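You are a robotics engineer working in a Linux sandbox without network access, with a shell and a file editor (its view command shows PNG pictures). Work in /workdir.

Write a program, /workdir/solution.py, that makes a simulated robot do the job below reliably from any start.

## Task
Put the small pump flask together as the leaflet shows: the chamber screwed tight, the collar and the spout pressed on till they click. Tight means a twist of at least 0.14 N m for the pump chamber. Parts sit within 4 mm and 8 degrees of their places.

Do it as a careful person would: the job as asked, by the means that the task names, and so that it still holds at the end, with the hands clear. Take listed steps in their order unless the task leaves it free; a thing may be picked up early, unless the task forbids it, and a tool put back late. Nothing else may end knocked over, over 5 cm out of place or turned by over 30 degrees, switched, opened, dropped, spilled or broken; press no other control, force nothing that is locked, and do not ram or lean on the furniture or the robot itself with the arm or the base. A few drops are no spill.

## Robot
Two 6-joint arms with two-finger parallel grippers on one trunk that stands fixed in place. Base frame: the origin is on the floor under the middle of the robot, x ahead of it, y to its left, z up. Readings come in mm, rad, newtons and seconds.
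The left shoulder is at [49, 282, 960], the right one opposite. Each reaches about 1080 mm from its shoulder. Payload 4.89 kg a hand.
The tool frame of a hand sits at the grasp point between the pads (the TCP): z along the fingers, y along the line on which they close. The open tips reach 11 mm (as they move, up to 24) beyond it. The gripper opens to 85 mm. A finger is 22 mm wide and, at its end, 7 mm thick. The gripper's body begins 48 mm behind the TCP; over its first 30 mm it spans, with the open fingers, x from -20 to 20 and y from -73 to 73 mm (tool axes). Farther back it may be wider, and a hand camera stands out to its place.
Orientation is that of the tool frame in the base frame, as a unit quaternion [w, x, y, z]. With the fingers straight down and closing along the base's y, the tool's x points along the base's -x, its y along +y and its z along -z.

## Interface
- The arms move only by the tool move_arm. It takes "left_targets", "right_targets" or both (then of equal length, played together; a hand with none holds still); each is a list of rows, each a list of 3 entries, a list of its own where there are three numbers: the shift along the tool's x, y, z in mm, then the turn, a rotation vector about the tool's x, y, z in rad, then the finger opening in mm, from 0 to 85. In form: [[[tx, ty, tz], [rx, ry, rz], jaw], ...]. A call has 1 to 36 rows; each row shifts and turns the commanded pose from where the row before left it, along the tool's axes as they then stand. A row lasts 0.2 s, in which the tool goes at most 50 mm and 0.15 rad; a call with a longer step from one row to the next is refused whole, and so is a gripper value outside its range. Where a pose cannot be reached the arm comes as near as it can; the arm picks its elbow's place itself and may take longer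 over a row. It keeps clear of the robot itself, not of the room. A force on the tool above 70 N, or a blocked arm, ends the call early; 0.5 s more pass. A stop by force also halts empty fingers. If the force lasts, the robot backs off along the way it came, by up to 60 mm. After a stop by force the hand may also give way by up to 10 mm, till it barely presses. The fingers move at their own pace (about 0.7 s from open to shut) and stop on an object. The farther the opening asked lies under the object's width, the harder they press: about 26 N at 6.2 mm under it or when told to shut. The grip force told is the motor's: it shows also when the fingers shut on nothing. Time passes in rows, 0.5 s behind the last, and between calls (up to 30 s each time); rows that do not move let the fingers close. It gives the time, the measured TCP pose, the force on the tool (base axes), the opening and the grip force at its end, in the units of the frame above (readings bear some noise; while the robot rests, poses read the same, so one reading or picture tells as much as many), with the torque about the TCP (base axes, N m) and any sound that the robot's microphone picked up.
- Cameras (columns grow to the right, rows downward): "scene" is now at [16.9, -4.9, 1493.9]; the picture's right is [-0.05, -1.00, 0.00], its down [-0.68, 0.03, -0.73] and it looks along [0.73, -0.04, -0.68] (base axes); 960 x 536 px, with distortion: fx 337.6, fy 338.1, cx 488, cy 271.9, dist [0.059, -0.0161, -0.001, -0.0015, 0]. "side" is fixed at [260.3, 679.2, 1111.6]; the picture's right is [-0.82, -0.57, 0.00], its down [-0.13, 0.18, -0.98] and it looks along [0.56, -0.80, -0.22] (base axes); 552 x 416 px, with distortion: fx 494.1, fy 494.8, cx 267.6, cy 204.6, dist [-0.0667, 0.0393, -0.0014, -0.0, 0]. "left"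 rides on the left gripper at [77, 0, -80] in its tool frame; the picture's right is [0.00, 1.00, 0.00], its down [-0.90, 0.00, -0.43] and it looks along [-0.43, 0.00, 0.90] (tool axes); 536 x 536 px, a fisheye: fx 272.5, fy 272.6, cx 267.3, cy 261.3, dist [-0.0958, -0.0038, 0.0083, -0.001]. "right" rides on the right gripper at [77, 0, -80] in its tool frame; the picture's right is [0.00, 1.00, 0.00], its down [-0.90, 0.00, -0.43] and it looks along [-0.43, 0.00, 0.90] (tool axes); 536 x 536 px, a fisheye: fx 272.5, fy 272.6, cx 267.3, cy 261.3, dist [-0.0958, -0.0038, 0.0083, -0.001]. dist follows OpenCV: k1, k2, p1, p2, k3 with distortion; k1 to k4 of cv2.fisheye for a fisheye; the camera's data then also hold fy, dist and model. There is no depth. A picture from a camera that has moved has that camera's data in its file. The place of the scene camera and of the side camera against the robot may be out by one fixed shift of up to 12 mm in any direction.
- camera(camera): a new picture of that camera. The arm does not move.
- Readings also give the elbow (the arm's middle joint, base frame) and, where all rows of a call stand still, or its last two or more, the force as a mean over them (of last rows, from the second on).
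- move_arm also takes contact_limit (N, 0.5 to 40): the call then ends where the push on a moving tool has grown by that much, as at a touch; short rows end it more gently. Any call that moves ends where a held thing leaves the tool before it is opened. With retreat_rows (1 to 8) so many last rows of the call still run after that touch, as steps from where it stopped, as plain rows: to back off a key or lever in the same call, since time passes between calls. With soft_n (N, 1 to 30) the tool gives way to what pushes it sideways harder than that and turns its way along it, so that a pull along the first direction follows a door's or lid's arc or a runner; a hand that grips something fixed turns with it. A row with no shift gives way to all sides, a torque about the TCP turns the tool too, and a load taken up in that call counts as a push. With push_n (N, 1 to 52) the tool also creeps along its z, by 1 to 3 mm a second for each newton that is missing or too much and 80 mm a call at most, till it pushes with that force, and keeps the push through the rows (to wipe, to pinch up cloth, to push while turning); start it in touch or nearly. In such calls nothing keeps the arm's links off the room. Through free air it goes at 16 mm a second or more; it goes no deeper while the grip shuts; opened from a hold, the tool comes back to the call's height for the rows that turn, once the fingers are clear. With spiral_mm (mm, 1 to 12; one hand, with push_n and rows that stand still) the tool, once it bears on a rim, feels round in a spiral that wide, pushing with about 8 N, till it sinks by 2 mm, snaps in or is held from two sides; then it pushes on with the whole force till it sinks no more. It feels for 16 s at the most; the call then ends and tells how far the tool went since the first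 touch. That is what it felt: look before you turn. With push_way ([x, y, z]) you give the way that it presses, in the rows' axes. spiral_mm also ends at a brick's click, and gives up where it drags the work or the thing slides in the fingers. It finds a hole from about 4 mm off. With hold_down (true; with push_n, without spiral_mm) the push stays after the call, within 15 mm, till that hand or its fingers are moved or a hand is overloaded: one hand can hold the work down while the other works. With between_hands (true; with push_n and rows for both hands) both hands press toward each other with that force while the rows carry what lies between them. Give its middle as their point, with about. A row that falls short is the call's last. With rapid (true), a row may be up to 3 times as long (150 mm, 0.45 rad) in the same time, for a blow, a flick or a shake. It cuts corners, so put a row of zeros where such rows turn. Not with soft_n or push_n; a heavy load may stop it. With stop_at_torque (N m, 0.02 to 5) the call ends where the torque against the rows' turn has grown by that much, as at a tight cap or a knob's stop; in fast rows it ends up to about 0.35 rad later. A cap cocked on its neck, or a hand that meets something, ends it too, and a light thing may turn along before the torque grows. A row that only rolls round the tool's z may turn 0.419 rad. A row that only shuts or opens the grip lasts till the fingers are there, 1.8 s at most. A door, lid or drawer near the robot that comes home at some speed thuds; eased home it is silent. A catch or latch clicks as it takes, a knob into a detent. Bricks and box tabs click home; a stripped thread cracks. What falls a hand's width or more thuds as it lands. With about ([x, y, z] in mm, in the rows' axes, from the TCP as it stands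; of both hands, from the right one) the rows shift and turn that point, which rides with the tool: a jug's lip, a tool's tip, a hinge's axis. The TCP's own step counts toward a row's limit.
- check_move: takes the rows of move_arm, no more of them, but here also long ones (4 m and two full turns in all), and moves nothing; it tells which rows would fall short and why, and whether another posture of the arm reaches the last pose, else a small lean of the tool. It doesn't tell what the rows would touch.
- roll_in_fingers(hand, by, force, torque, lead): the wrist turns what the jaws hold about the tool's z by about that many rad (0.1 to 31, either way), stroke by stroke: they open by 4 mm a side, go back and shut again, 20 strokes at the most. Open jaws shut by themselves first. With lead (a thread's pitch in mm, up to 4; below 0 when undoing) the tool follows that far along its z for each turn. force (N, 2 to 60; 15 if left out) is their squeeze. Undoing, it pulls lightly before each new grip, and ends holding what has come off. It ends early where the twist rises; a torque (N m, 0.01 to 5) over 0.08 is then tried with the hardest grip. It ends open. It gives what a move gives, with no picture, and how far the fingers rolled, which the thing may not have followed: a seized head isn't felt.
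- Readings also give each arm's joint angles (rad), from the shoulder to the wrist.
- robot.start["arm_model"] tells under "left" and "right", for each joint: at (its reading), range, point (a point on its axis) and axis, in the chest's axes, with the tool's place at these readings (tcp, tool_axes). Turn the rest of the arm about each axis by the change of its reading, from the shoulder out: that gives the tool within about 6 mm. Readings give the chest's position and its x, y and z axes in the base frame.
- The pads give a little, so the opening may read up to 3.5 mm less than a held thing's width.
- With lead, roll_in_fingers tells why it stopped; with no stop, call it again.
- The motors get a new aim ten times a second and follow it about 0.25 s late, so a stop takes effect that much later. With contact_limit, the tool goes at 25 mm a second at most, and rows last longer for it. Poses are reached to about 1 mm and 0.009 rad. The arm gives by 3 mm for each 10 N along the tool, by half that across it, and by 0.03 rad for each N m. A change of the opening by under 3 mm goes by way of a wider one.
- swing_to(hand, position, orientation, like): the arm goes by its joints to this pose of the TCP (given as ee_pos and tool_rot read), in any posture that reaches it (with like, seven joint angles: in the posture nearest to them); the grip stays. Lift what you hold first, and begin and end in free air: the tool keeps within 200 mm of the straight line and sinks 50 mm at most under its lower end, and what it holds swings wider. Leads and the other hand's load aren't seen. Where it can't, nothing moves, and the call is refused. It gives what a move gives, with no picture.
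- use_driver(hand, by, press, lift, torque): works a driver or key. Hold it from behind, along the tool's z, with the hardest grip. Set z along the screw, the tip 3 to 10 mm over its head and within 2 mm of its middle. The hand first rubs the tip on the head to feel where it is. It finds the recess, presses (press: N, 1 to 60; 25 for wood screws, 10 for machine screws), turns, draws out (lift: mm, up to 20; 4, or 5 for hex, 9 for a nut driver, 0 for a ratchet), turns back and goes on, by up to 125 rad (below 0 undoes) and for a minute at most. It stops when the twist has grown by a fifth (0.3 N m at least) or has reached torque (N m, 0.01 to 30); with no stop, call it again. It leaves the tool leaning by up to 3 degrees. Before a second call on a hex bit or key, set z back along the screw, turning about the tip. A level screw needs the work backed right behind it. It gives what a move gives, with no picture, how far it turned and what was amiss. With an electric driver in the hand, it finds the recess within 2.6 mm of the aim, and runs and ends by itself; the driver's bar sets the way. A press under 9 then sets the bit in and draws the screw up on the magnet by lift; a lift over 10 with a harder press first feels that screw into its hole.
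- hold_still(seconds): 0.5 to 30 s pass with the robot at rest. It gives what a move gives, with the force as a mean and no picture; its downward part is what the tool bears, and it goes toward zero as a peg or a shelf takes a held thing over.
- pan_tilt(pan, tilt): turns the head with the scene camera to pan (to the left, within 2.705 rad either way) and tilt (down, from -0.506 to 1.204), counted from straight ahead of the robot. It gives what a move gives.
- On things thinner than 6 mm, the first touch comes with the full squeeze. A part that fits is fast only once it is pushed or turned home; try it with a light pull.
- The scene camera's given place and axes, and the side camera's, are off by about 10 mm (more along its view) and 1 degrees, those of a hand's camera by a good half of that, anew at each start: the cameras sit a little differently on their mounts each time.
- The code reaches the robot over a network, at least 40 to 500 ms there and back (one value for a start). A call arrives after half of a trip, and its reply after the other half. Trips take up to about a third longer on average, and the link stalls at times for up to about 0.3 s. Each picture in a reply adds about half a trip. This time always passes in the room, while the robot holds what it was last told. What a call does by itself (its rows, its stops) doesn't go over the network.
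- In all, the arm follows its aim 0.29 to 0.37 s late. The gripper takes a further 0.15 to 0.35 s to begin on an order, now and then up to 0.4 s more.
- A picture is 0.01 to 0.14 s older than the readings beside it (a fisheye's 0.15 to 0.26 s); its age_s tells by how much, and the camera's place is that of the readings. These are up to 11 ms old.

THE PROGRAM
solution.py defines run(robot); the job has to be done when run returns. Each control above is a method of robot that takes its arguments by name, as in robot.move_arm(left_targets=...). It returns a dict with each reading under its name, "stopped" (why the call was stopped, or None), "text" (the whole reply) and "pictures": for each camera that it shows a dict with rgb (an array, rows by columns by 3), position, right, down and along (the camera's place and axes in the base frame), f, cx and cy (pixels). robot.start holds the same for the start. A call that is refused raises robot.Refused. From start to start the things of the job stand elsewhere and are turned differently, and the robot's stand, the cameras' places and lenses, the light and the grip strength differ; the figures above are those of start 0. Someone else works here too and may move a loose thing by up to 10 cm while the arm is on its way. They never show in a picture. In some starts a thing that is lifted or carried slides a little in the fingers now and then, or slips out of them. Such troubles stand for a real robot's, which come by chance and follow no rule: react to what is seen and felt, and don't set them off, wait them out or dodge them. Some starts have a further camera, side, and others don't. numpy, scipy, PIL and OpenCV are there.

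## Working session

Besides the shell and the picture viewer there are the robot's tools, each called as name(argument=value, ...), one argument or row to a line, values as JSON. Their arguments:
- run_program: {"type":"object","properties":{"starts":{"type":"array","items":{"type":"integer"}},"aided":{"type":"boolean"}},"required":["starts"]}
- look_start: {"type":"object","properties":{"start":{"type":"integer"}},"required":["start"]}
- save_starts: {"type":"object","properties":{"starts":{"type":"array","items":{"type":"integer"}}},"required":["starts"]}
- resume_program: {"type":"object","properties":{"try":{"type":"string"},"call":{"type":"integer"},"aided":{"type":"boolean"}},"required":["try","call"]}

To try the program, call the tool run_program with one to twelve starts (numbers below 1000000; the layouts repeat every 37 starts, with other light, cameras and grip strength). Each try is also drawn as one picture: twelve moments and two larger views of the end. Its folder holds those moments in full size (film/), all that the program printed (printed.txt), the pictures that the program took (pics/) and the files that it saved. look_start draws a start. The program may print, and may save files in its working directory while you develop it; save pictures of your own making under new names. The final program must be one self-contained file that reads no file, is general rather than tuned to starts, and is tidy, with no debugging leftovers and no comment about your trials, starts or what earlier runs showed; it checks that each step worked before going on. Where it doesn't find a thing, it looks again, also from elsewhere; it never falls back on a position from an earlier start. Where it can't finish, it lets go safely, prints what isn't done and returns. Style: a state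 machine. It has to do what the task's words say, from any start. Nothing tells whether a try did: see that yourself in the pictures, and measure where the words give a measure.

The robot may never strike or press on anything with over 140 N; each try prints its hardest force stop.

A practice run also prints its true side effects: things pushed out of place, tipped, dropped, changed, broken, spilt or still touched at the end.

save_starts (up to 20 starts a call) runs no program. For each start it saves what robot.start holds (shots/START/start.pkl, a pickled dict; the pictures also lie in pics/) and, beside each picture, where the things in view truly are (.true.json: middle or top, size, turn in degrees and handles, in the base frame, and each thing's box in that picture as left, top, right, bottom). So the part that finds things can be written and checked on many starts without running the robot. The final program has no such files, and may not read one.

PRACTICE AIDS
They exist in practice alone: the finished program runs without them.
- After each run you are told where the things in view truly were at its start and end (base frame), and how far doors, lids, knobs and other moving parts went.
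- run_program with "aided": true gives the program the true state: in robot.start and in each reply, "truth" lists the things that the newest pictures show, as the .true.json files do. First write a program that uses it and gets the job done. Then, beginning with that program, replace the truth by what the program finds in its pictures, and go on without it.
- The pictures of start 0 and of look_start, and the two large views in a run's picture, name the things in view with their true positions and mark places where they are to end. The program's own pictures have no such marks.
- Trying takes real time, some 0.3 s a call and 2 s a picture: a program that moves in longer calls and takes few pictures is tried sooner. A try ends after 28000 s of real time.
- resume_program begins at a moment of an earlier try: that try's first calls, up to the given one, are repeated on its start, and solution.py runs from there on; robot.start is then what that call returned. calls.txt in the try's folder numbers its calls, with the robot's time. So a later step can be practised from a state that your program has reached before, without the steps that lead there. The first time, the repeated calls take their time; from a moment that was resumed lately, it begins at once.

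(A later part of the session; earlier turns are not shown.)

run_program(
  starts=[39,44,50,53,41,43,45,46,48,52,54,56],
  aided=true,
)

```text
start 39: the program ran to its end; ended at 456 s after 256 calls; force stops 0; side effects: none; picture: runs/022_start39/film.png
truly, at the start (base frame, mm): small pump flask middle [819.0, -9.0, 817.0], turned -79.0 degrees; neck gasket middle [707.0, 100.0, 747.0], turned -98.0 degrees; short siphon middle [840.0, 269.0, 827.0], turned -88.0 degrees; air valve middle [743.0, 235.0, 756.0], turned -87.0 degrees; pump spring middle [818.0, -229.0, 757.0], turned -72.0 degrees; pump bellows middle [836.0, -156.0, 760.0], turned -100.0 degrees; red plunger middle [729.0, -225.0, 752.0], turned -75.0 degrees; pump chamber middle [851.0, 166.0, 764.0], turned -124.0 degrees; top collar middle [948.0, -175.0, 751.0], turned -94.0 degrees; flask spout middle [707.0, 23.0, 751.0], turned -159.0 degrees
truly, at the end (base frame, mm): small pump flask middle [819.0, -9.0, 817.0], turned -76.0 degrees; neck gasket middle [815.0, 9.0, 891.0], turned -62.0 degrees; short siphon middle [843.0, 270.0, 827.0], turned -85.0 degrees; air valve middle [743.0, 235.0, 756.0], turned -87.0 degrees; pump spring middle [818.0, -229.0, 757.0], turned -72.0 degrees; pump bellows middle [836.0, -156.0, 760.0], turned -100.0 degrees; red plunger middle [729.0, -225.0, 752.0], turned -75.0 degrees; pump chamber middle [851.0, 166.0, 764.0], turned -124.0 degrees; top collar middle [948.0, -175.0, 751.0], turned -94.0 degrees; flask spout middle [707.0, 23.0, 751.0], turned -159.0 degrees; wooden valve holder middle [743.0, 235.0, 748.0], turned -87.0 degrees; new seal middle [780.0, 440.0, 744.0], turned 180.0 degrees; wooden siphon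 holder middle [840.0, 269.0, 770.0], turned -88.0 degrees; black thumb nut middle [745.0, 530.0, 747.0], turned 180.0 degrees
Not fitted: siphon, chamber, valve, spring, bellows, plunger, collar, spout

start 44: the program ran to its end; ended at 1241 s after 1105 calls; force stops 0; side effects: none; picture: runs/022_start44/film.png
truly, at the start (base frame, mm): small pump flask middle [899.0, -6.0, 817.0], turned -101.0 degrees; neck gasket middle [718.0, 8.0, 747.0], turned -108.0 degrees; short siphon middle [895.0, 232.0, 827.0], turned -102.0 degrees; air valve middle [712.0, 250.0, 756.0], turned -102.0 degrees; pump spring middle [729.0, -109.0, 757.0], turned -97.0 degrees; pump bellows middle [847.0, -149.0, 760.0], turned -73.0 degrees; red plunger middle [769.0, -209.0, 752.0], turned -71.0 degrees; pump chamber middle [899.0, 130.0, 764.0], turned -84.0 degrees; top collar middle [938.0, -197.0, 751.0], turned -85.0 degrees; flask spout middle [782.0, -12.0, 751.0], turned -168.0 degrees; wooden valve holder middle [712.0, 250.0, 748.0], turned -102.0 degrees
truly, at the end (base frame, mm): small pump flask middle [894.0, -7.0, 817.0], turned -110.0 degrees; neck gasket middle [901.0, 10.0, 891.0], turned -112.0 degrees; short siphon middle [901.0, 11.0, 843.0], turned -119.0 degrees; air valve middle [901.0, 11.0, 916.0], turned -114.0 degrees; pump spring middle [902.0, 11.0, 924.0], turned -94.0 degrees; pump bellows middle [901.0, 10.0, 926.0], turned -63.0 degrees; red plunger middle [901.0, 10.0, 954.0], turned -59.0 degrees; pump chamber middle [901.0, 10.0, 907.0], turned 95.0 degrees; top collar middle [901.0, 10.0, 943.0], turned -73.0 degrees; flask spout middle [831.0, 2.0, 750.0], turned -70.0 degrees; wooden valve holder middle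 [712.0, 249.0, 748.0], turned -102.0 degrees; new seal middle [780.0, 440.0, 744.0], turned 180.0 degrees; black thumb nut middle [745.0, 530.0, 747.0], turned 180.0 degrees; wooden siphon holder middle [895.0, 232.0, 770.0], turned -102.0 degrees
Not fitted: spout

start 50: the program ran to its end; ended at 732 s after 327 calls; force stops 0; side effects: none; picture: runs/022_start50/film.png
truly, at the start (base frame, mm): small pump flask middle [864.0, -1.0, 817.0], turned -85.0 degrees; neck gasket middle [695.0, 84.0, 747.0], turned -109.0 degrees; short siphon middle [883.0, 260.0, 827.0], turned -108.0 degrees; air valve middle [729.0, 192.0, 756.0], turned -103.0 degrees; pump spring middle [748.0, -92.0, 757.0], turned -73.0 degrees; pump bellows middle [866.0, -135.0, 760.0], turned -78.0 degrees; red plunger middle [767.0, -247.0, 752.0], turned -97.0 degrees; pump chamber middle [885.0, 133.0, 764.0], turned -95.0 degrees; top collar middle [894.0, -229.0, 751.0], turned -94.0 degrees; flask spout middle [748.0, 6.0, 751.0], turned 179.0 degrees; wooden valve holder middle [729.0, 192.0, 748.0], turned -103.0 degrees
truly, at the end (base frame, mm): small pump flask middle [862.0, -1.0, 817.0], turned -87.0 degrees; neck gasket middle [862.0, 17.0, 891.0], turned -109.0 degrees; short siphon middle [862.0, 17.0, 843.0], turned -133.0 degrees; air valve middle [861.0, 17.0, 916.0], turned -107.0 degrees; pump spring middle [862.0, 17.0, 924.0], turned -70.0 degrees; pump bellows middle [861.0, 18.0, 926.0], turned -69.0 degrees; red plunger middle [861.0, 17.0, 954.0], turned -82.0 degrees; pump chamber middle [862.0, 18.0, 907.0], turned 105.0 degrees; top collar middle [862.0, 18.0, 943.0], turned -79.0 degrees; flask spout middle [798.0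, 14.0, 891.0], turned -86.0 degrees; wooden valve holder middle [729.0, 192.0, 748.0], turned -103.0 degrees; new seal middle [780.0, 440.0, 744.0], turned 180.0 degrees; black thumb nut middle [745.0, 530.0, 747.0], turned 180.0 degrees; wooden siphon holder middle [883.0, 260.0, 770.0], turned -108.0 degrees; brass ring nut middle [920.0, 380.0, 746.0], turned 180.0 degrees
The flask is together.

start 53: the program ran to its end; ended at 771 s after 326 calls; force stops 0; side effects: none; picture: runs/022_start53/film.png
truly, at the start (base frame, mm): small pump flask middle [838.0, -7.0, 817.0], turned -83.0 degrees; neck gasket middle [719.0, 143.0, 747.0], turned -79.0 degrees; short siphon middle [863.0, 253.0, 827.0], turned -79.0 degrees; air valve middle [705.0, 209.0, 756.0], turned -100.0 degrees; pump spring middle [808.0, -192.0, 757.0], turned -100.0 degrees; pump bellows middle [866.0, -147.0, 760.0], turned -91.0 degrees; red plunger middle [710.0, -204.0, 752.0], turned -119.0 degrees; pump chamber middle [824.0, 159.0, 764.0], turned -114.0 degrees; top collar middle [908.0, -233.0, 751.0], turned -83.0 degrees; flask spout middle [737.0, -39.0, 751.0], turned -168.0 degrees; wooden valve holder middle [705.0, 209.0, 748.0], turned -100.0 degrees; wooden siphon holder middle [863.0, 253.0, 770.0], turned -79.0 degrees; new seal middle [780.0, 440.0, 744.0], turned 180.0 degrees
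truly, at the end (base frame, mm): small pump flask middle [840.0, -9.0, 817.0], turned -90.0 degrees; neck gasket middle [839.0, 9.0, 891.0], turned -60.0 degrees; short siphon middle [839.0, 9.0, 843.0], turned -105.0 degrees; air valve middle [839.0, 9.0, 916.0], turned -107.0 degrees; pump spring middle [840.0, 9.0, 924.0], turned -89.0 degrees; pump bellows middle [839.0, 9.0, 926.0], turned -81.0 degrees; red plunger middle [839.0, 9.0, 954.0], turned -109.0 degrees; pump chamber middle [840.0, 9.0, 907.0], turned 46.0 degrees; top collar middle [840.0, 9.0, 943.0], turned -66.0 degrees; flask spout middle [776.0, 11.0, 891.0], turned -94.0 degrees; wooden valve holder middle [705.0, 211.0, 748.0], turned -100.0 degrees; new seal middle [780.0, 440.0, 744.0], turned 180.0 degrees; black thumb nut middle [745.0, 530.0, 747.0], turned 180.0 degrees; wooden siphon holder middle [863.0, 253.0, 770.0], turned -79.0 degrees
The flask is together.

start 41: the program ran to its end; ended at 1013 s after 401 calls; force stops 0; side effects: none; picture: runs/022_start41/film.png
truly, at the start (base frame, mm): small pump flask middle [869.0, -2.0, 817.0], turned -88.0 degrees; neck gasket middle [743.0, 55.0, 747.0], turned -75.0 degrees; short siphon middle [840.0, 227.0, 827.0], turned -82.0 degrees; air valve middle [728.0, 245.0, 756.0], turned -100.0 degrees; pump spring middle [743.0, -126.0, 757.0], turned -60.0 degrees; pump bellows middle [811.0, -139.0, 760.0], turned -81.0 degrees; red plunger middle [705.0, -206.0, 752.0], turned -125.0 degrees; pump chamber middle [871.0, 129.0, 764.0], turned -112.0 degrees; top collar middle [920.0, -200.0, 751.0], turned -108.0 degrees; flask spout middle [695.0, -25.0, 751.0], turned -172.0 degrees; wooden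 valve holder middle [728.0, 245.0, 748.0], turned -100.0 degrees; wooden siphon holder middle [840.0, 227.0, 770.0], turned -82.0 degrees; new seal middle [780.0, 440.0, 744.0], turned 180.0 degrees
truly, at the end (base frame, mm): small pump flask middle [865.0, -3.0, 817.0], turned -90.0 degrees; neck gasket middle [865.0, 16.0, 891.0], turned -73.0 degrees; short siphon middle [865.0, 16.0, 843.0], turned -90.0 degrees; air valve middle [865.0, 16.0, 916.0], turned -98.0 degrees; pump spring middle [865.0, 14.0, 924.0], turned -63.0 degrees; pump bellows middle [866.0, 16.0, 926.0], turned -73.0 degrees; red plunger middle [866.0, 16.0, 954.0], turned -115.0 degrees; pump chamber middle [865.0, 16.0, 907.0], turned 62.0 degrees; top collar middle [865.0, 16.0, 943.0], turned -94.0 degrees; flask spout middle [802.0, 16.0, 891.0], turned -89.0 degrees; wooden valve holder middle [728.0, 245.0, 748.0], turned -100.0 degrees; new seal middle [780.0, 440.0, 744.0], turned 180.0 degrees; black thumb nut middle [745.0, 530.0, 747.0], turned 180.0 degrees; wooden siphon holder middle [840.0, 227.0, 770.0], turned -82.0 degrees
The flask is together.

start 43: the program ran to its end; ended at 821 s after 336 calls; force stops 0; side effects: none; picture: runs/022_start43/film.png
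truly, at the start (base frame, mm): small pump flask middle [868.0, 3.0, 817.0], turned -85.0 degrees; neck gasket middle [744.0, 107.0, 747.0], turned -66.0 degrees; short siphon middle [878.0, 261.0, 827.0], turned -105.0 degrees; air valve middle [782.0, 201.0, 756.0], turned -111.0 degrees; pump spring middle [695.0, -157.0, 757.0], turned -80.0 degrees; pump bellows middle [809.0, -141.0, 760.0], turned -83.0 degrees; red plunger middle [736.0, -242.0, 752.0], turned -106.0 degrees; pump chamber middle [873.0, 163.0, 764.0], turned -110.0 degrees; top collar middle [907.0, -133.0, 751.0], turned -86.0 degrees; flask spout middle [717.0, -44.0, 751.0], turned -141.0 degrees; wooden valve holder middle [782.0, 201.0, 748.0], turned -111.0 degrees
truly, at the end (base frame, mm): small pump flask middle [852.0, 10.0, 817.0], turned -127.0 degrees; neck gasket middle [863.0, 25.0, 891.0], turned -112.0 degrees; short siphon middle [863.0, 25.0, 843.0], turned -160.0 degrees; air valve middle [863.0, 25.0, 916.0], turned -106.0 degrees; pump spring middle [863.0, 26.0, 924.0], turned -73.0 degrees; pump bellows middle [863.0, 25.0, 926.0], turned -83.0 degrees; red plunger middle [864.0, 25.0, 954.0], turned -91.0 degrees; pump chamber middle [863.0, 25.0, 907.0], turned 19.0 degrees; top collar middle [863.0, 25.0, 943.0], turned -91.0 degrees; flask spout middle [813.0, 64.0, 891.0], turned -128.0 degrees; new seal middle [780.0, 440.0, 744.0], turned 180.0 degrees; wooden valve holder middle [782.0, 200.0, 748.0], turned -111.0 degrees; black thumb nut middle [745.0, 530.0, 747.0], turned 180.0 degrees; wooden siphon holder middle [878.0, 261.0, 770.0], turned -105.0 degrees
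The flask is together.

start 45: the program ran to its end; ended at 769 s after 339 calls; force stops 0; side effects: none; picture: runs/022_start45/film.png
truly, at the start (base frame, mm): small pump flask middle [860.0, -2.0, 817.0], turned -80.0 degrees; neck gasket middle [707.0, 95.0, 747.0], turned -101.0 degrees; short siphon middle [886.0, 278.0, 827.0], turned -108.0 degrees; air valve middle [736.0, 220.0, 756.0], turned -76.0 degrees; pump spring middle [746.0, -53.0, 757.0], turned -90.0 degrees; pump bellows middle [826.0, -153.0, 760.0], turned -80.0 degrees; red plunger middle [736.0, -214.0, 752.0], turned -119.0 degrees; pump chamber middle [862.0, 141.0, 764.0], turned -116.0 degrees; top collar middle [923.0, -173.0, 751.0], turned -104.0 degrees; flask spout middle [694.0, -65.0, 751.0], turned 172.0 degrees; wooden valve holder middle [736.0, 220.0, 748.0], turned -76.0 degrees; new seal middle [780.0, 440.0, 744.0], turned 180.0 degrees; wooden siphon holder middle [886.0, 278.0, 770.0], turned -108.0 degrees; black thumb nut middle [745.0, 530.0, 747.0], turned 180.0 degrees; brass ring nut middle [920.0, 380.0, 746.0], turned 180.0 degrees; flask leaflet middle [1027.0, 117.0, 883.0], turned -92.0 degrees
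truly, at the end (base frame, mm): small pump flask middle [858.0, -2.0, 817.0], turned -81.0 degrees; neck gasket middle [856.0, 17.0, 891.0], turned -100.0 degrees; short siphon middle [856.0, 16.0, 843.0], turned -104.0 degrees; air valve middle [856.0, 16.0, 916.0], turned -62.0 degrees; pump spring middle [856.0, 16.0, 924.0], turned -75.0 degrees; pump bellows middle [855.0, 15.0, 926.0], turned -71.0 degrees; red plunger middle [855.0, 15.0, 954.0], turned -109.0 degrees; pump chamber middle [855.0, 16.0, 907.0], turned 70.0 degrees; top collar middle [855.0, 16.0, 943.0], turned -91.0 degrees; flask spout middle [792.0, 6.0, 891.0], turned -80.0 degrees; wooden valve holder middle [736.0, 220.0, 748.0], turned -76.0 degrees; new seal middle [780.0, 440.0, 744.0], turned 180.0 degrees; black thumb nut middle [745.0, 530.0, 747.0], turned 180.0 degrees; wooden siphon holder middle [886.0, 278.0, 770.0], turned -108.0 degrees
The flask is together.

start 46: the program ran to its end; ended at 817 s after 308 calls; force stops 0; side effects: none; picture: runs/022_start46/film.png
truly, at the start (base frame, mm): small pump flask middle [882.0, -6.0, 817.0], turned -94.0 degrees; neck gasket middle [725.0, 75.0, 747.0], turned -109.0 degrees; short siphon middle [832.0, 247.0, 827.0], turned -74.0 degrees; air valve middle [682.0, 199.0, 756.0], turned -88.0 degrees; pump spring middle [729.0, -106.0, 757.0], turned -107.0 degrees; pump bellows middle [788.0, -128.0, 760.0], turned -99.0 degrees; red plunger middle [749.0, -212.0, 752.0], turned -81.0 degrees; pump chamber middle [818.0, 130.0, 764.0], turned -95.0 degrees; top collar middle [918.0, -193.0, 751.0], turned -122.0 degrees; flask spout middle [717.0, -28.0, 751.0], turned -153.0 degrees; wooden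 valve holder middle [682.0, 199.0, 748.0], turned -88.0 degrees
truly, at the end (base frame, mm): small pump flask middle [878.0, -4.0, 817.0], turned -103.0 degrees; neck gasket middle [882.0, 14.0, 891.0], turned -114.0 degrees; short siphon middle [881.0, 14.0, 843.0], turned -105.0 degrees; air valve middle [882.0, 14.0, 916.0], turned -97.0 degrees; pump spring middle [882.0, 14.0, 924.0], turned -88.0 degrees; pump bellows middle [881.0, 13.0, 926.0], turned -94.0 degrees; red plunger middle [882.0, 14.0, 954.0], turned -70.0 degrees; pump chamber middle [882.0, 14.0, 907.0], turned 66.0 degrees; top collar middle [882.0, 14.0, 943.0], turned -119.0 degrees; flask spout middle [820.0, 27.0, 891.0], turned -102.0 degrees; wooden valve holder middle [682.0, 199.0, 748.0], turned -88.0 degrees; new seal middle [780.0, 440.0, 744.0], turned 180.0 degrees; wooden siphon holder middle [832.0, 246.0, 770.0], turned -74.0 degrees; black thumb nut middle [745.0, 530.0, 747.0], turned 180.0 degrees
The flask is together.

start 48: the program ran to its end; ended at 692 s after 302 calls; force stops 0; side effects: none; picture: runs/022_start48/film.png
truly, at the start (base frame, mm): small pump flask middle [823.0, -9.0, 817.0], turned -81.0 degrees; neck gasket middle [705.0, 126.0, 747.0], turned -70.0 degrees; short siphon middle [848.0, 259.0, 827.0], turned -67.0 degrees; air valve middle [762.0, 200.0, 756.0], turned -78.0 degrees; pump spring middle [720.0, -64.0, 757.0], turned -71.0 degrees; pump bellows middle [805.0, -143.0, 760.0], turned -74.0 degrees; red plunger middle [704.0, -202.0, 752.0], turned -88.0 degrees; pump chamber middle [848.0, 147.0, 764.0], turned -73.0 degrees; top collar middle [860.0, -223.0, 751.0], turned -102.0 degrees; flask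 spout middle [692.0, 39.0, 751.0], turned -168.0 degrees; wooden valve holder middle [762.0, 200.0, 748.0], turned -78.0 degrees; wooden siphon holder middle [848.0, 259.0, 770.0], turned -67.0 degrees
truly, at the end (base frame, mm): small pump flask middle [823.0, -9.0, 817.0], turned -83.0 degrees; neck gasket middle [821.0, 9.0, 891.0], turned -59.0 degrees; short siphon middle [821.0, 10.0, 843.0], turned -85.0 degrees; air valve middle [820.0, 9.0, 916.0], turned -88.0 degrees; pump spring middle [822.0, 9.0, 924.0], turned -72.0 degrees; pump bellows middle [821.0, 9.0, 926.0], turned -64.0 degrees; red plunger middle [821.0, 9.0, 954.0], turned -76.0 degrees; pump chamber middle [821.0, 9.0, 907.0], turned 100.0 degrees; top collar middle [821.0, 9.0, 943.0], turned -86.0 degrees; flask spout middle [757.0, 2.0, 891.0], turned -84.0 degrees; wooden valve holder middle [762.0, 200.0, 748.0], turned -78.0 degrees; new seal middle [780.0, 440.0, 744.0], turned 180.0 degrees; black thumb nut middle [745.0, 530.0, 747.0], turned 180.0 degrees; wooden siphon holder middle [848.0, 259.0, 770.0], turned -67.0 degrees
The flask is together.

start 52: the program ran to its end; ended at 802 s after 344 calls; force stops 0; side effects: none; picture: runs/022_start52/film.png
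truly, at the start (base frame, mm): small pump flask middle [819.0, -8.0, 817.0], turned -89.0 degrees; neck gasket middle [696.0, 120.0, 747.0], turned -86.0 degrees; short siphon middle [856.0, 273.0, 827.0], turned -93.0 degrees; air valve middle [726.0, 204.0, 756.0], turned -72.0 degrees; pump spring middle [729.0, -59.0, 757.0], turned -74.0 degrees; pump bellows middle [830.0, -145.0, 760.0], turned -106.0 degrees; red plunger middle [722.0, -198.0, 752.0], turned -103.0 degrees; pump chamber middle [860.0, 121.0, 764.0], turned -112.0 degrees; top collar middle [917.0, -218.0, 751.0], turned -119.0 degrees; flask spout middle [687.0, 41.0, 751.0], turned -159.0 degrees; wooden valve holder middle [726.0, 204.0, 748.0], turned -72.0 degrees
truly, at the end (base frame, mm): small pump flask middle [817.0, -7.0, 817.0], turned -90.0 degrees; neck gasket middle [817.0, 11.0, 891.0], turned -61.0 degrees; short siphon middle [817.0, 11.0, 843.0], turned -103.0 degrees; air valve middle [817.0, 11.0, 916.0], turned -80.0 degrees; pump spring middle [817.0, 11.0, 924.0], turned -74.0 degrees; pump bellows middle [817.0, 11.0, 926.0], turned -95.0 degrees; red plunger middle [817.0, 11.0, 954.0], turned -93.0 degrees; pump chamber middle [817.0, 11.0, 907.0], turned 103.0 degrees; top collar middle [817.0, 11.0, 943.0], turned -103.0 degrees; flask spout middle [753.0, 12.0, 891.0], turned -91.0 degrees; wooden valve holder middle [726.0, 204.0, 748.0], turned -72.0 degrees; new seal middle [780.0, 440.0, 744.0], turned 180.0 degrees; black thumb nut middle [745.0, 530.0, 747.0], turned 180.0 degrees; wooden siphon holder middle [856.0, 272.0, 770.0], turned -93.0 degrees
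The flask is together.

start 54: the program ran to its end; ended at 660 s after 306 calls; force stops 0; side effects: none; picture: runs/022_start54/film.png
truly, at the start (base frame, mm): small pump flask middle [834.0, -9.0, 817.0], turned -101.0 degrees; neck gasket middle [720.0, 126.0, 747.0], turned -101.0 degrees; short siphon middle [847.0, 259.0, 827.0], turned -110.0 degrees; air valve middle [747.0, 255.0, 756.0], turned -92.0 degrees; pump spring middle [705.0, -117.0, 757.0], turned -74.0 degrees; pump bellows middle [840.0, -136.0, 760.0], turned -85.0 degrees; red plunger middle [707.0, -198.0, 752.0], turned -109.0 degrees; pump chamber middle [864.0, 135.0, 764.0], turned -83.0 degrees; top collar middle [841.0, -216.0, 751.0], turned -101.0 degrees; flask spout middle [698.0, 11.0, 751.0], turned 176.0 degrees; wooden valve holder middle [747.0, 255.0, 748.0], turned -92.0 degrees; wooden siphon holder middle [847.0, 260.0, 770.0], turned -110.0 degrees
truly, at the end (base frame, mm): small pump flask middle [832.0, -10.0, 817.0], turned -107.0 degrees; neck gasket middle [838.0, 8.0, 891.0], turned -113.0 degrees; short siphon middle [838.0, 8.0, 843.0], turned -134.0 degrees; air valve middle [838.0, 9.0, 916.0], turned -107.0 degrees; pump spring middle [838.0, 9.0, 924.0], turned -72.0 degrees; pump bellows middle [837.0, 8.0, 926.0], turned -92.0 degrees; red plunger middle [837.0, 8.0, 954.0], turned -100.0 degrees; pump chamber middle [838.0, 8.0, 907.0], turned 97.0 degrees; top collar middle [838.0, 8.0, 943.0], turned -87.0 degrees; flask spout middle [777.0, 26.0, 891.0], turned -105.0 degrees; wooden valve holder middle [747.0, 255.0, 748.0], turned -92.0 degrees; new seal middle [780.0, 440.0, 744.0], turned 180.0 degrees;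 wooden siphon holder middle [847.0, 260.0, 770.0], turned -110.0 degrees; black thumb nut middle [745.0, 530.0, 747.0], turned 180.0 degrees
The flask is together.

start 56: the program ran to its end; ended at 778 s after 330 calls; force stops 0; side effects: none; picture: runs/022_start56/film.png
truly, at the start (base frame, mm): small pump flask middle [872.0, -5.0, 817.0], turned -84.0 degrees; neck gasket middle [755.0, 74.0, 747.0], turned -95.0 degrees; short siphon middle [856.0, 257.0, 827.0], turned -124.0 degrees; air valve middle [700.0, 201.0, 756.0], turned -113.0 degrees; pump spring middle [721.0, -144.0, 757.0], turned -62.0 degrees; pump bellows middle [825.0, -182.0, 760.0], turned -74.0 degrees; red plunger middle [743.0, -233.0, 752.0], turned -61.0 degrees; pump chamber middle [853.0, 131.0, 764.0], turned -56.0 degrees; top collar middle [953.0, -212.0, 751.0], turned -121.0 degrees; flask spout middle [703.0, -5.0, 751.0], turned 172.0 degrees; wooden valve holder middle [700.0, 201.0, 748.0], turned -113.0 degrees
truly, at the end (base frame, mm): small pump flask middle [872.0, -5.0, 817.0], turned -85.0 degrees; neck gasket middle [870.0, 14.0, 891.0], turned -96.0 degrees; short siphon middle [870.0, 13.0, 843.0], turned -138.0 degrees; air valve middle [870.0, 13.0, 916.0], turned -121.0 degrees; pump spring middle [871.0, 13.0, 924.0], turned -57.0 degrees; pump bellows middle [871.0, 13.0, 926.0], turned -64.0 degrees; red plunger middle [870.0, 14.0, 954.0], turned -48.0 degrees; pump chamber middle [870.0, 13.0, 907.0], turned 130.0 degrees; top collar middle [870.0, 13.0, 943.0], turned -106.0 degrees; flask spout middle [807.0, 8.0, 891.0], turned -86.0 degrees; wooden valve holder middle [699.0, 201.0, 748.0], turned -113.0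 degrees; new seal middle [780.0, 440.0, 744.0], turned 180.0 degrees; black thumb nut middle [745.0, 530.0, 747.0], turned 180.0 degrees; wooden siphon holder middle [856.0, 257.0, 770.0], turned -124.0 degrees
The flask is together.
```

```bash
cd /workdir; for r in runs/022_*; do echo $r; grep NOTE $r/log.txt | cut -c1-150; done
```

```text
runs/022_start39
NOTE siphon: it slipped out of the fingers
NOTE siphon: it is not home
NOTE siphon: the fingers did not get hold of it
NOTE siphon: the fingers did not get hold of it
NOTE siphon: the fingers did not get hold of it
NOTE siphon: the fingers did not get hold of it
NOTE siphon: it is never where it seemed to be
NOTE siphon: the fingers did not get hold of it
NOTE siphon: the fingers did not get hold of it
NOTE siphon: the fingers did not get hold of it
NOTE Not fitted: siphon, chamber, valve, spring, bellows, plunger, collar, spout
runs/022_start41
NOTE [180] MOVED chamber [871.0, 129.0, 764.0] -112.0 -> [799.0, 99.0, 764.0] -113.0 0
NOTE chamber: the chamber is not where it was
NOTE bellows: it did not go in
NOTE bellows: it did not go in
NOTE bellows: it did not go in
NOTE The flask is together.
runs/022_start43
NOTE [306] MOVED flask [870.0, 4.0, 817.0] -91.0 -> [866.0, -3.0, 818.0] -100.0 1
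NOTE [323] MOVED flask [866.0, -2.0, 819.0] -100.0 -> [854.0, 3.0, 819.0] -114.0 1
NOTE [340] MOVED flask [852.0, 2.0, 817.0] -114.0 -> [852.0, 11.0, 817.0] -126.0 0
NOTE valve: the flask has moved
NOTE [505] MOVED bellows [809.0, -141.0, 760.0] -83.0 -> [781.0, -52.0, 760.0] -85.0 0
NOTE bellows: the bellows is not where it was
NOTE The flask is together.
runs/022_start44
NOTE spout: it slipped out of the fingers
NOTE spout: it is not on the flask
NOTE spout: neither hand reaches it
NOTE spout: neither hand reaches it
NOTE spout: neither hand reaches it
NOTE spout: neither hand reaches it
NOTE spout: neither hand reaches it
NOTE spout: neither hand reaches it
NOTE spout: the flask is nowhere to be seen
NOTE spout: neither hand reaches it
NOTE spout: neither hand reaches it
NOTE Not fitted: spout
runs/022_start45
NOTE plunger: the fingers did not get hold of it
NOTE The flask is together.
runs/022_start46
NOTE The flask is together.
runs/022_start48
NOTE The flask is together.
runs/022_start50
NOTE The flask is together.
runs/022_start52
NOTE spout: it has moved
NOTE The flask is together.
runs/022_start53
NOTE The flask is together.
runs/022_start54
NOTE The flask is together.
runs/022_start56
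NOTE [632] MOVED spout [703.0, -5.0, 751.0] 172.0 -> [710.0, -60.0, 751.0] 166.0 0
NOTE spout: it has moved
NOTE The flask is together.
```

```bash
cd /workdir; grep -n "== " runs/022_start39/log.txt | sed -n 9,30p | tr '\n' ';'; echo; awk '/== grasp siphon/{c++} c==1' runs/022_start39/log.txt | head -60 | cut -c1-200
```

```text
79:== check gasket @43;84:== approach siphon @44;90:== descend siphon @47;95:== grasp siphon @49;104:== recover siphon @55;107:== inspect siphon @57;109:== check siphon @58;116:== recover siphon @59;118:== approach siphon @60;124:== descend siphon @63;129:== grasp siphon @65;135:== recover siphon @68;138:== approach siphon @70;149:== descend siphon @77;154:== grasp siphon @79;160:== recover siphon @82;163:== approach siphon @84;173:== descend siphon @90;178:== grasp siphon @92;184:== recover siphon @95;187:== approach siphon @97;198:== descend siphon @104;
== grasp siphon @49
  #50 [148] l 8r contact [834.2, 271.1, 942.7] y-11 p20 F [ 0.1 -0.2 -0.1] Tz 0.0 w 29.5  
  #51 [151] l 12r contact [833.4, 270.4, 912.0] y-11 p20 F [0.  0.1 0.3] Tz 0.01 w 29.5  
  #52 [153] l 3r  [833.4, 270.3, 912.7] y-11 p20 F [ 0.1 -0.3  1.8] Tz -0.02 w 15.3  
  #53 pic 017_siphon_grasp
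  #54 [156] l 7r  [833.0, 270.3, 927.8] y-11 p20 F [-0.1  0.2 -0.4] Tz 0.02 w 15.3  
  #55 [158] l 5r  [833.0, 270.3, 972.5] y-11 p20 F [-0.2 -0.5 -0.4] Tz 0.0 w 0.0  
   -> flask err [0.1 0.2 0. ] y-5 cpu 0
NOTE siphon: it slipped out of the fingers
== recover siphon @55
  #56 [160] l 3r  [833.1, 270.2, 972.4] y-11 p20 F [-0.1 -0.   0.1] Tz -0.01 w 10.1  
  #57 [164] l 15r contact [832.5, 269.9, 1017.5] y-11 p20 F [ 0.3 -0.3  0.3] Tz -0.03 w 10.1  
== inspect siphon @57
  #58 [167] l 11r  [814.4, 8.5, 975.1] y-28 p25 F [ 0.1 -0.2 -0.1] Tz -0.01 w 84.8  
== check siphon @58
  #59 pic 018_siphon_check
     seek flask 0.56 [814.7   8.9 740. ] y-171 
     seek siphon 0.26 [809.8  12.3 770. ] y-171 
     seek siphon 0.33 [805.9  13.2 776. ] y-171 
   -> flask err [ 0.2 -0.1  0. ] y-5 siphon err [ -37.1 -256.8   23. ] tilt 3 TRUE [ 28.5 261.   13. ] 3 flask yaw -76.0 cpu 0
NOTE siphon: it is not home
== recover siphon @59
  #60 [172] l 15r contact [815.3, 8.6, 1020.6] y-28 p25 F [-0.1  0.3  0. ] Tz -0.01 w 84.8  
== approach siphon @60
   plan left [799.9  16.5 934.9] y-29 p20 cost 38
  #62 [175] l 4r  [800.7, 16.6, 982.7] y-29 p20 F [ 0.   0.  -0.2] Tz 0.0 w 24.8  
  #63 pic 019_siphon_approach
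     seek siphon 0.33 [807.6  15.  776. ] y-171 
   -> flask err [ 0.2 -0.1  0. ] y-5 siphon err [ -35.4 -255.    23. ] tilt 3 cpu 0
== descend siphon @63
  #64 [178] l 4r contact [800.8, 18.6, 988.7] y-29 p20 F [-0.1 -0.1  0.3] Tz 0.0 w 24.8  
  #65 pic 020_siphon_descend
     seek siphon 0.34 [808.4  15.1 776. ] y-171 
   -> flask err [ 0.2 -0.1  0. ] y-5 siphon err [ -34.6 -254.9   23. ] tilt 3 cpu 0
```

```bash
cd /workdir; awk '/== approach spout/{c++} c>=1' runs/022_start44/log.txt | grep -v "check .* hand would\|pic .*survey" | head -90 | cut -c1-200;  awk '/== approach spout/{c++} c>=1' runs/022_start44/log.txt | grep "check .* hand would" | head -12 | cut -c1-200
```

```text
== approach spout @273
   plan right [779.  -13.5 766.8] y12 p20 cost 174 goal [705.5 -74.5 740. ] y162 [0. 0. 1.]
  #275 [570] r 1r  [895.4, 6.1, 1023.4] y27 p21 F [-0.3 -0.2 -0.2] Tz 0.02 w 75.2  
  #276 [572] r 6r  [779.5, -10.1, 1023.8] y12 p20 F [-0.3 -0.1 -0.2] Tz -0.01 w 75.2  
  #277 pic 057_spout_approach
     seek spout 0.39 [786.3 -31.6 740. ] y101 
   -> flask err [ 0.9 -0.1  0. ] y-0 spout err [0.  0.4 0. ] y-1 cpu 3
== descend spout @277
  #278 [582] r 36r contact [778.2, -16.1, 848.8] y11 p20 F [ 0.1 -0.5 -0.2] Tz -0.02 w 75.2  
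  #279 [584] r 7r contact [778.3, -17.1, 823.1] y11 p20 F [ 0.2 -0.  -0.1] Tz -0.01 w 75.2  
  #280 pic 058_spout_descend
     seek spout 0.30 [785.  -31.5 740. ] y106 
   -> flask err [ 0.9 -0.1  0. ] y-0 spout err [-1.2  0.5  0. ] y4 cpu 3
== grasp spout @280
  #281 [589] r 8r contact [775.4, -13.3, 798.2] y16 p20 F [ 0.1 -0.1 -0.3] Tz -0.01 w 75.2  
  #282 [592] r 13r contact [774.8, -12.5, 766.8] y17 p20 F [-0.  -0.1 -0.3] Tz -0.01 w 75.2  
  #283 [594] r 3r  [774.8, -12.5, 767.2] y17 p20 F [0.  0.1 0.2] Tz -0.01 w 62.7  
  #284 pic 059_spout_grasp
  #285 [596] r 7r  [774.6, -13.5, 781.9] y17 p20 F [ 0.3 -0.2 -0.1] Tz 0.03 w 62.7  
  #286 [598] r 5r  [774.6, -12.9, 824.8] y17 p20 F [-0.5  1.2 -0.8] Tz 0.0 w 62.7  
   -> flask err [ 0.9 -0.1  0. ] y-0 spout err [-0.3 -0.3 -0.4] y4 tilt 1 cpu 0
== carry spout @286
   -> flask err [ 0.9 -0.1  0. ] y-0 spout err [-0.3 -0.3 -0.4] y4 tilt 1 cpu 0
== set_down spout @286
  #287 [601] r 11r  [775.2, -14.2, 990.2] y17 p20 F [ 0.5 -0.3 -0.3] Tz 0.04 w 0.0 the held thing left the tool; the comman {'heard': 'thud'}
   -> flask err [ 0.9 -0.1  0. ] y-0 cpu 0
NOTE spout: it slipped out of the fingers
== recover spout @287
  #288 [602] r 3r  [773.9, -14.2, 991.2] y17 p20 F [ 0.1 -0.1 -0.1] Tz 0.02 w 10.0  
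  #289 [606] r 15r contact [773.3, -14.6, 1036.4] y17 p20 F [-0.9  0.  -0.1] Tz -0.01 w 10.0  
== inspect spout @289
  #290 [608] r 6r  [860.9, 25.1, 1022.7] y29 p25 F [0.3 0.4 0.1] Tz 0.0 w 85.3  
== check spout @290
  #291 pic 060_spout_check
     seek flask 0.28 [901.2  10.6 740. ] y160 
     seek spout 0.16 [855.5  30.1 880. ] y-142 
     seek spout 0.22 [856.6  32.8 888. ] y24 
NOTE spout: it is not on the flask
   -> flask err [0.9 0.2 0. ] y-0 TRUE [-50.1  -1.4  -2. ] 90 flask yaw -110.0 cpu 5
== survey spout @291
  #292 [616] r 12r  [741.7, -234.6, 1050.9] y0 p0 F [ 0.2 -0.6 -0.1] Tz -0.01 w 85.3  
  #294 [619] r 11r  [809.2, -170.1, 1024.0] y-60 p5 F [0.1 0.1 0. ] Tz 0.0 w 85.3  
  #296 [623] r 14r  [799.5, -145.3, 1022.3] y20 p20 F [-0.3  0.2  0.1] Tz 0.01 w 85.3  
  #298 [626] r 13r  [810.3, -105.2, 1024.8] y-270 p5 F [-0.1  0.   0.3] Tz -0.02 w 85.3  
  #300 [630] r 14r  [599.8, -328.7, 1060.1] y-0 p10 F [-0.4 -0.3 -0.3] Tz -0.04 w 85.3  
  #301 [632] l 8r  [742.0, 234.7, 1050.0] y0 p0 F [ 0.1 -0.4  0.4] Tz 0.02 w 85.1  
  #303 [635] l 11r  [807.2, 170.3, 1023.2] y60 p5 F [ 0.3 -0.   0.4] Tz 0.03 w 85.1  
  #305 [639] l 14r  [800.8, 144.5, 1024.4] y-20 p20 F [-0.3 -0.3 -0. ] Tz 0.0 w 85.1  
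  #307 [642] l 13r  [810.7, 105.5, 1024.0] y-90 p5 F [0.1 0.4 0. ] Tz -0.03 w 85.1  
     seek flask 0.33 [901.4  10.  740. ] y160 
     seek spout 0.22 [638.3  96.3 740. ] y87 
     seek spout 0.31 [954.1   3.7 750.5] y134 axis [0.7 0.7 0. ]
     seek spout 0.28 [850.8 -13.5 750.5] y110 axis [-0.9 -0.3  0. ]
     seek spout 0.25 [905.3  67.1 762. ] y-148 axis [-0.  0. -1.]
   -> flask err [ 1.1 -0.4  0. ] y0 spout err [103.8  -5.3  12.5] y-66 tilt 90 cpu 490
   mounts [ 4.3  5.3 -0.2 -0.3 -0.2 -0.3] [-3.6 -2.3  0.5  0.6  0.3 -0.3]
== approach spout @308
  #311 [676] l 14r  [600.2, 328.8, 1060.9] y-0 p10 F [-0.2  0.2  0.1] Tz 0.03 w 85.1  
   -> flask err [ 1.1 -0.4  0. ] y0 spout err [103.8  -5.3  12.5] y-66 tilt 90 cpu 2
NOTE spout: neither hand reaches it
== recover spout @389
  #390 [686] l 15r contact [599.4, 331.7, 1105.6] y-0 p10 F [-0.9  0.5 -0.3] Tz 0.06 w 85.1  
== survey spout @390
  #391 [688] l 4r  [597.5, 330.0, 1059.9] y0 p10 F [ 0.5 -0.  -0.3] Tz 0.0 w 85.1  
  #392 [690] r 8r  [737.3, -236.0, 1048.3] y0 p0 F [0.4 0.3 0.2] Tz 0.0 w 85.3  
  #394 [694] r 11r  [810.5, -169.1, 1026.3] y-60 p5 F [0.1 0.1 0.1] Tz -0.04 w 85.3  
  #396 [697] r 14r  [801.1, -144.6, 1023.9] y20 p20 F [-0.   0.2  0. ] Tz -0.03 w 85.3  
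  #398 [700] r 13r  [809.9, -105.6, 1024.4] y90 p5 F [ 0.   0.  -0.3] Tz -0.01 w 85.3  
  #400 [704] r 14r  [599.7, -330.8, 1057.8] y0 p10 F [-0.4 -0.3  0.1] Tz 0.02 w 85.3  
  #401 [706] l 8r  [742.5, 233.2, 1048.6] y0 p0 F [ 0.2 -0.   0.3] Tz 0.01 w 85.1  
  #403 [709] l 11r  [810.3, 171.4, 1024.9] y60 p5 F [0.  0.1 0.3] Tz -0.01 w 85.1  
  #405 [713] l 14r  [800.2, 145.2, 1025.1] y-20 p20 F [ 0.1 -0.2  0.1] Tz 0.01 w 85.1  
  #407 [716] l 13r  [808.9, 103.6, 1024.0] y-90 p5 F [-0.1  0.1  0.1] Tz -0.01 w 85.1  
     seek flask 0.33 [901.3   9.8 740. ] y160 
     seek spout 0.23 [910.4  64.5 740. ] y-43 
     seek spout 0.34 [954.5   4.  750.5] y134 axis [0.7 0.7 0. ]
     seek spout 0.28 [850.4 -13.4 750.5] y110 axis [-0.9 -0.3  0. ]
     seek spout 0.21 [813.5  31.1 762. ] y-69 axis [-0. -0. -1.]
   -> flask err [ 1.  -0.5  0. ] y0 spout err [104.2  -5.   12.5] y-66 tilt 90 cpu 499
   mounts [ 4.3  5.3 -0.2 -0.3 -0.2 -0.3] [-3.6 -2.3  0.5  0.6  0.3 -0.3]
== approach spout @408
  #411 [750] l 14r  [601.2, 329.9, 1060.2] y-0 p10 F [-0.4  0.3  0. ] Tz -0.01 w 85.1  
   -> flask err [ 1.  -0.5  0. ] y0 spout err [104.2  -5.   12.5] y-66 tilt 90 cpu 2
NOTE spout: neither hand reaches it
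== recover spout @489
  #490 [760] r 15r contact [600.8, -330.4, 1104.1] y0 p10 F [ 0.5 -0.3 -0.6] Tz 0.0 w 85.3  
== survey spout @490
  #491 [762] r 8r  [738.0, -235.3, 1050.3] y0 p0 F [0.2 0.1 0.3] Tz -0.01 w 85.3  
  #493 [765] r 11r  [812.0, -170.3, 1024.1] y-60 p5 F [-0.   0.4 -0.1] Tz 0.02 w 85.3  
  #495 [769] r 14r  [799.6, -144.7, 1024.0] y20 p20 F [ 0.   0.2 -0. ] Tz 0.03 w 85.3  
  #309 check left hand would fall short: row 1, 2, 3, 4, 5, 6, 7 (row 1: joint 3 at its end (1 is at the shoulder); short b
  #310 check left hand would fall short: row 1, 2, 3, 4, 5, 6, 7 (row 1: joint 3 at its end (1 is at the shoulder); short b
  #312 check right hand would fall short: row 1, 2, 3, 4 (row 1: joint 3 at its end (1 is at the shoulder); short by 14.0 m
  #313 check right hand would fall short: row 1, 2, 3, 4 (row 1: joint 3 at its end (1 is at the shoulder); short by 25.0 m
  #314 check left hand would fall short: row 3, 4, 5, 12 (row 3: joint 3 at its end (1 is at the shoulder); short by 108.0 
  #315 check left hand would fall short: row 3, 4, 5 (row 3: joint 3 at its end (1 is at the shoulder); short by 108.0 mm a
  #316 check left hand would fall short: row 3, 4, 5 (row 3: joint 3 at its end (1 is at the shoulder); short by 108.0 mm a
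  #317 check left hand would fall short: row 3, 4, 5 (row 3: joint 3 at its end (1 is at the shoulder); short by 108.0 mm a
  #318 check right hand would fall short: row 2, 3, 4, 5, 12 (row 2: joint 3 at its end (1 is at the shoulder); short by 9.
  #319 check left hand would fall short: row 3, 4, 5 (row 3: joint 3 at its end (1 is at the shoulder); short by 108.0 mm a
  #320 check right hand would fall short: row 2, 3, 4, 5 (row 2: joint 3 at its end (1 is at the shoulder); short by 9.0 mm
  #321 check left hand would fall short: row 3, 4, 5, 12 (row 3: joint 3 at its end (1 is at the shoulder); short by 108.0 
```

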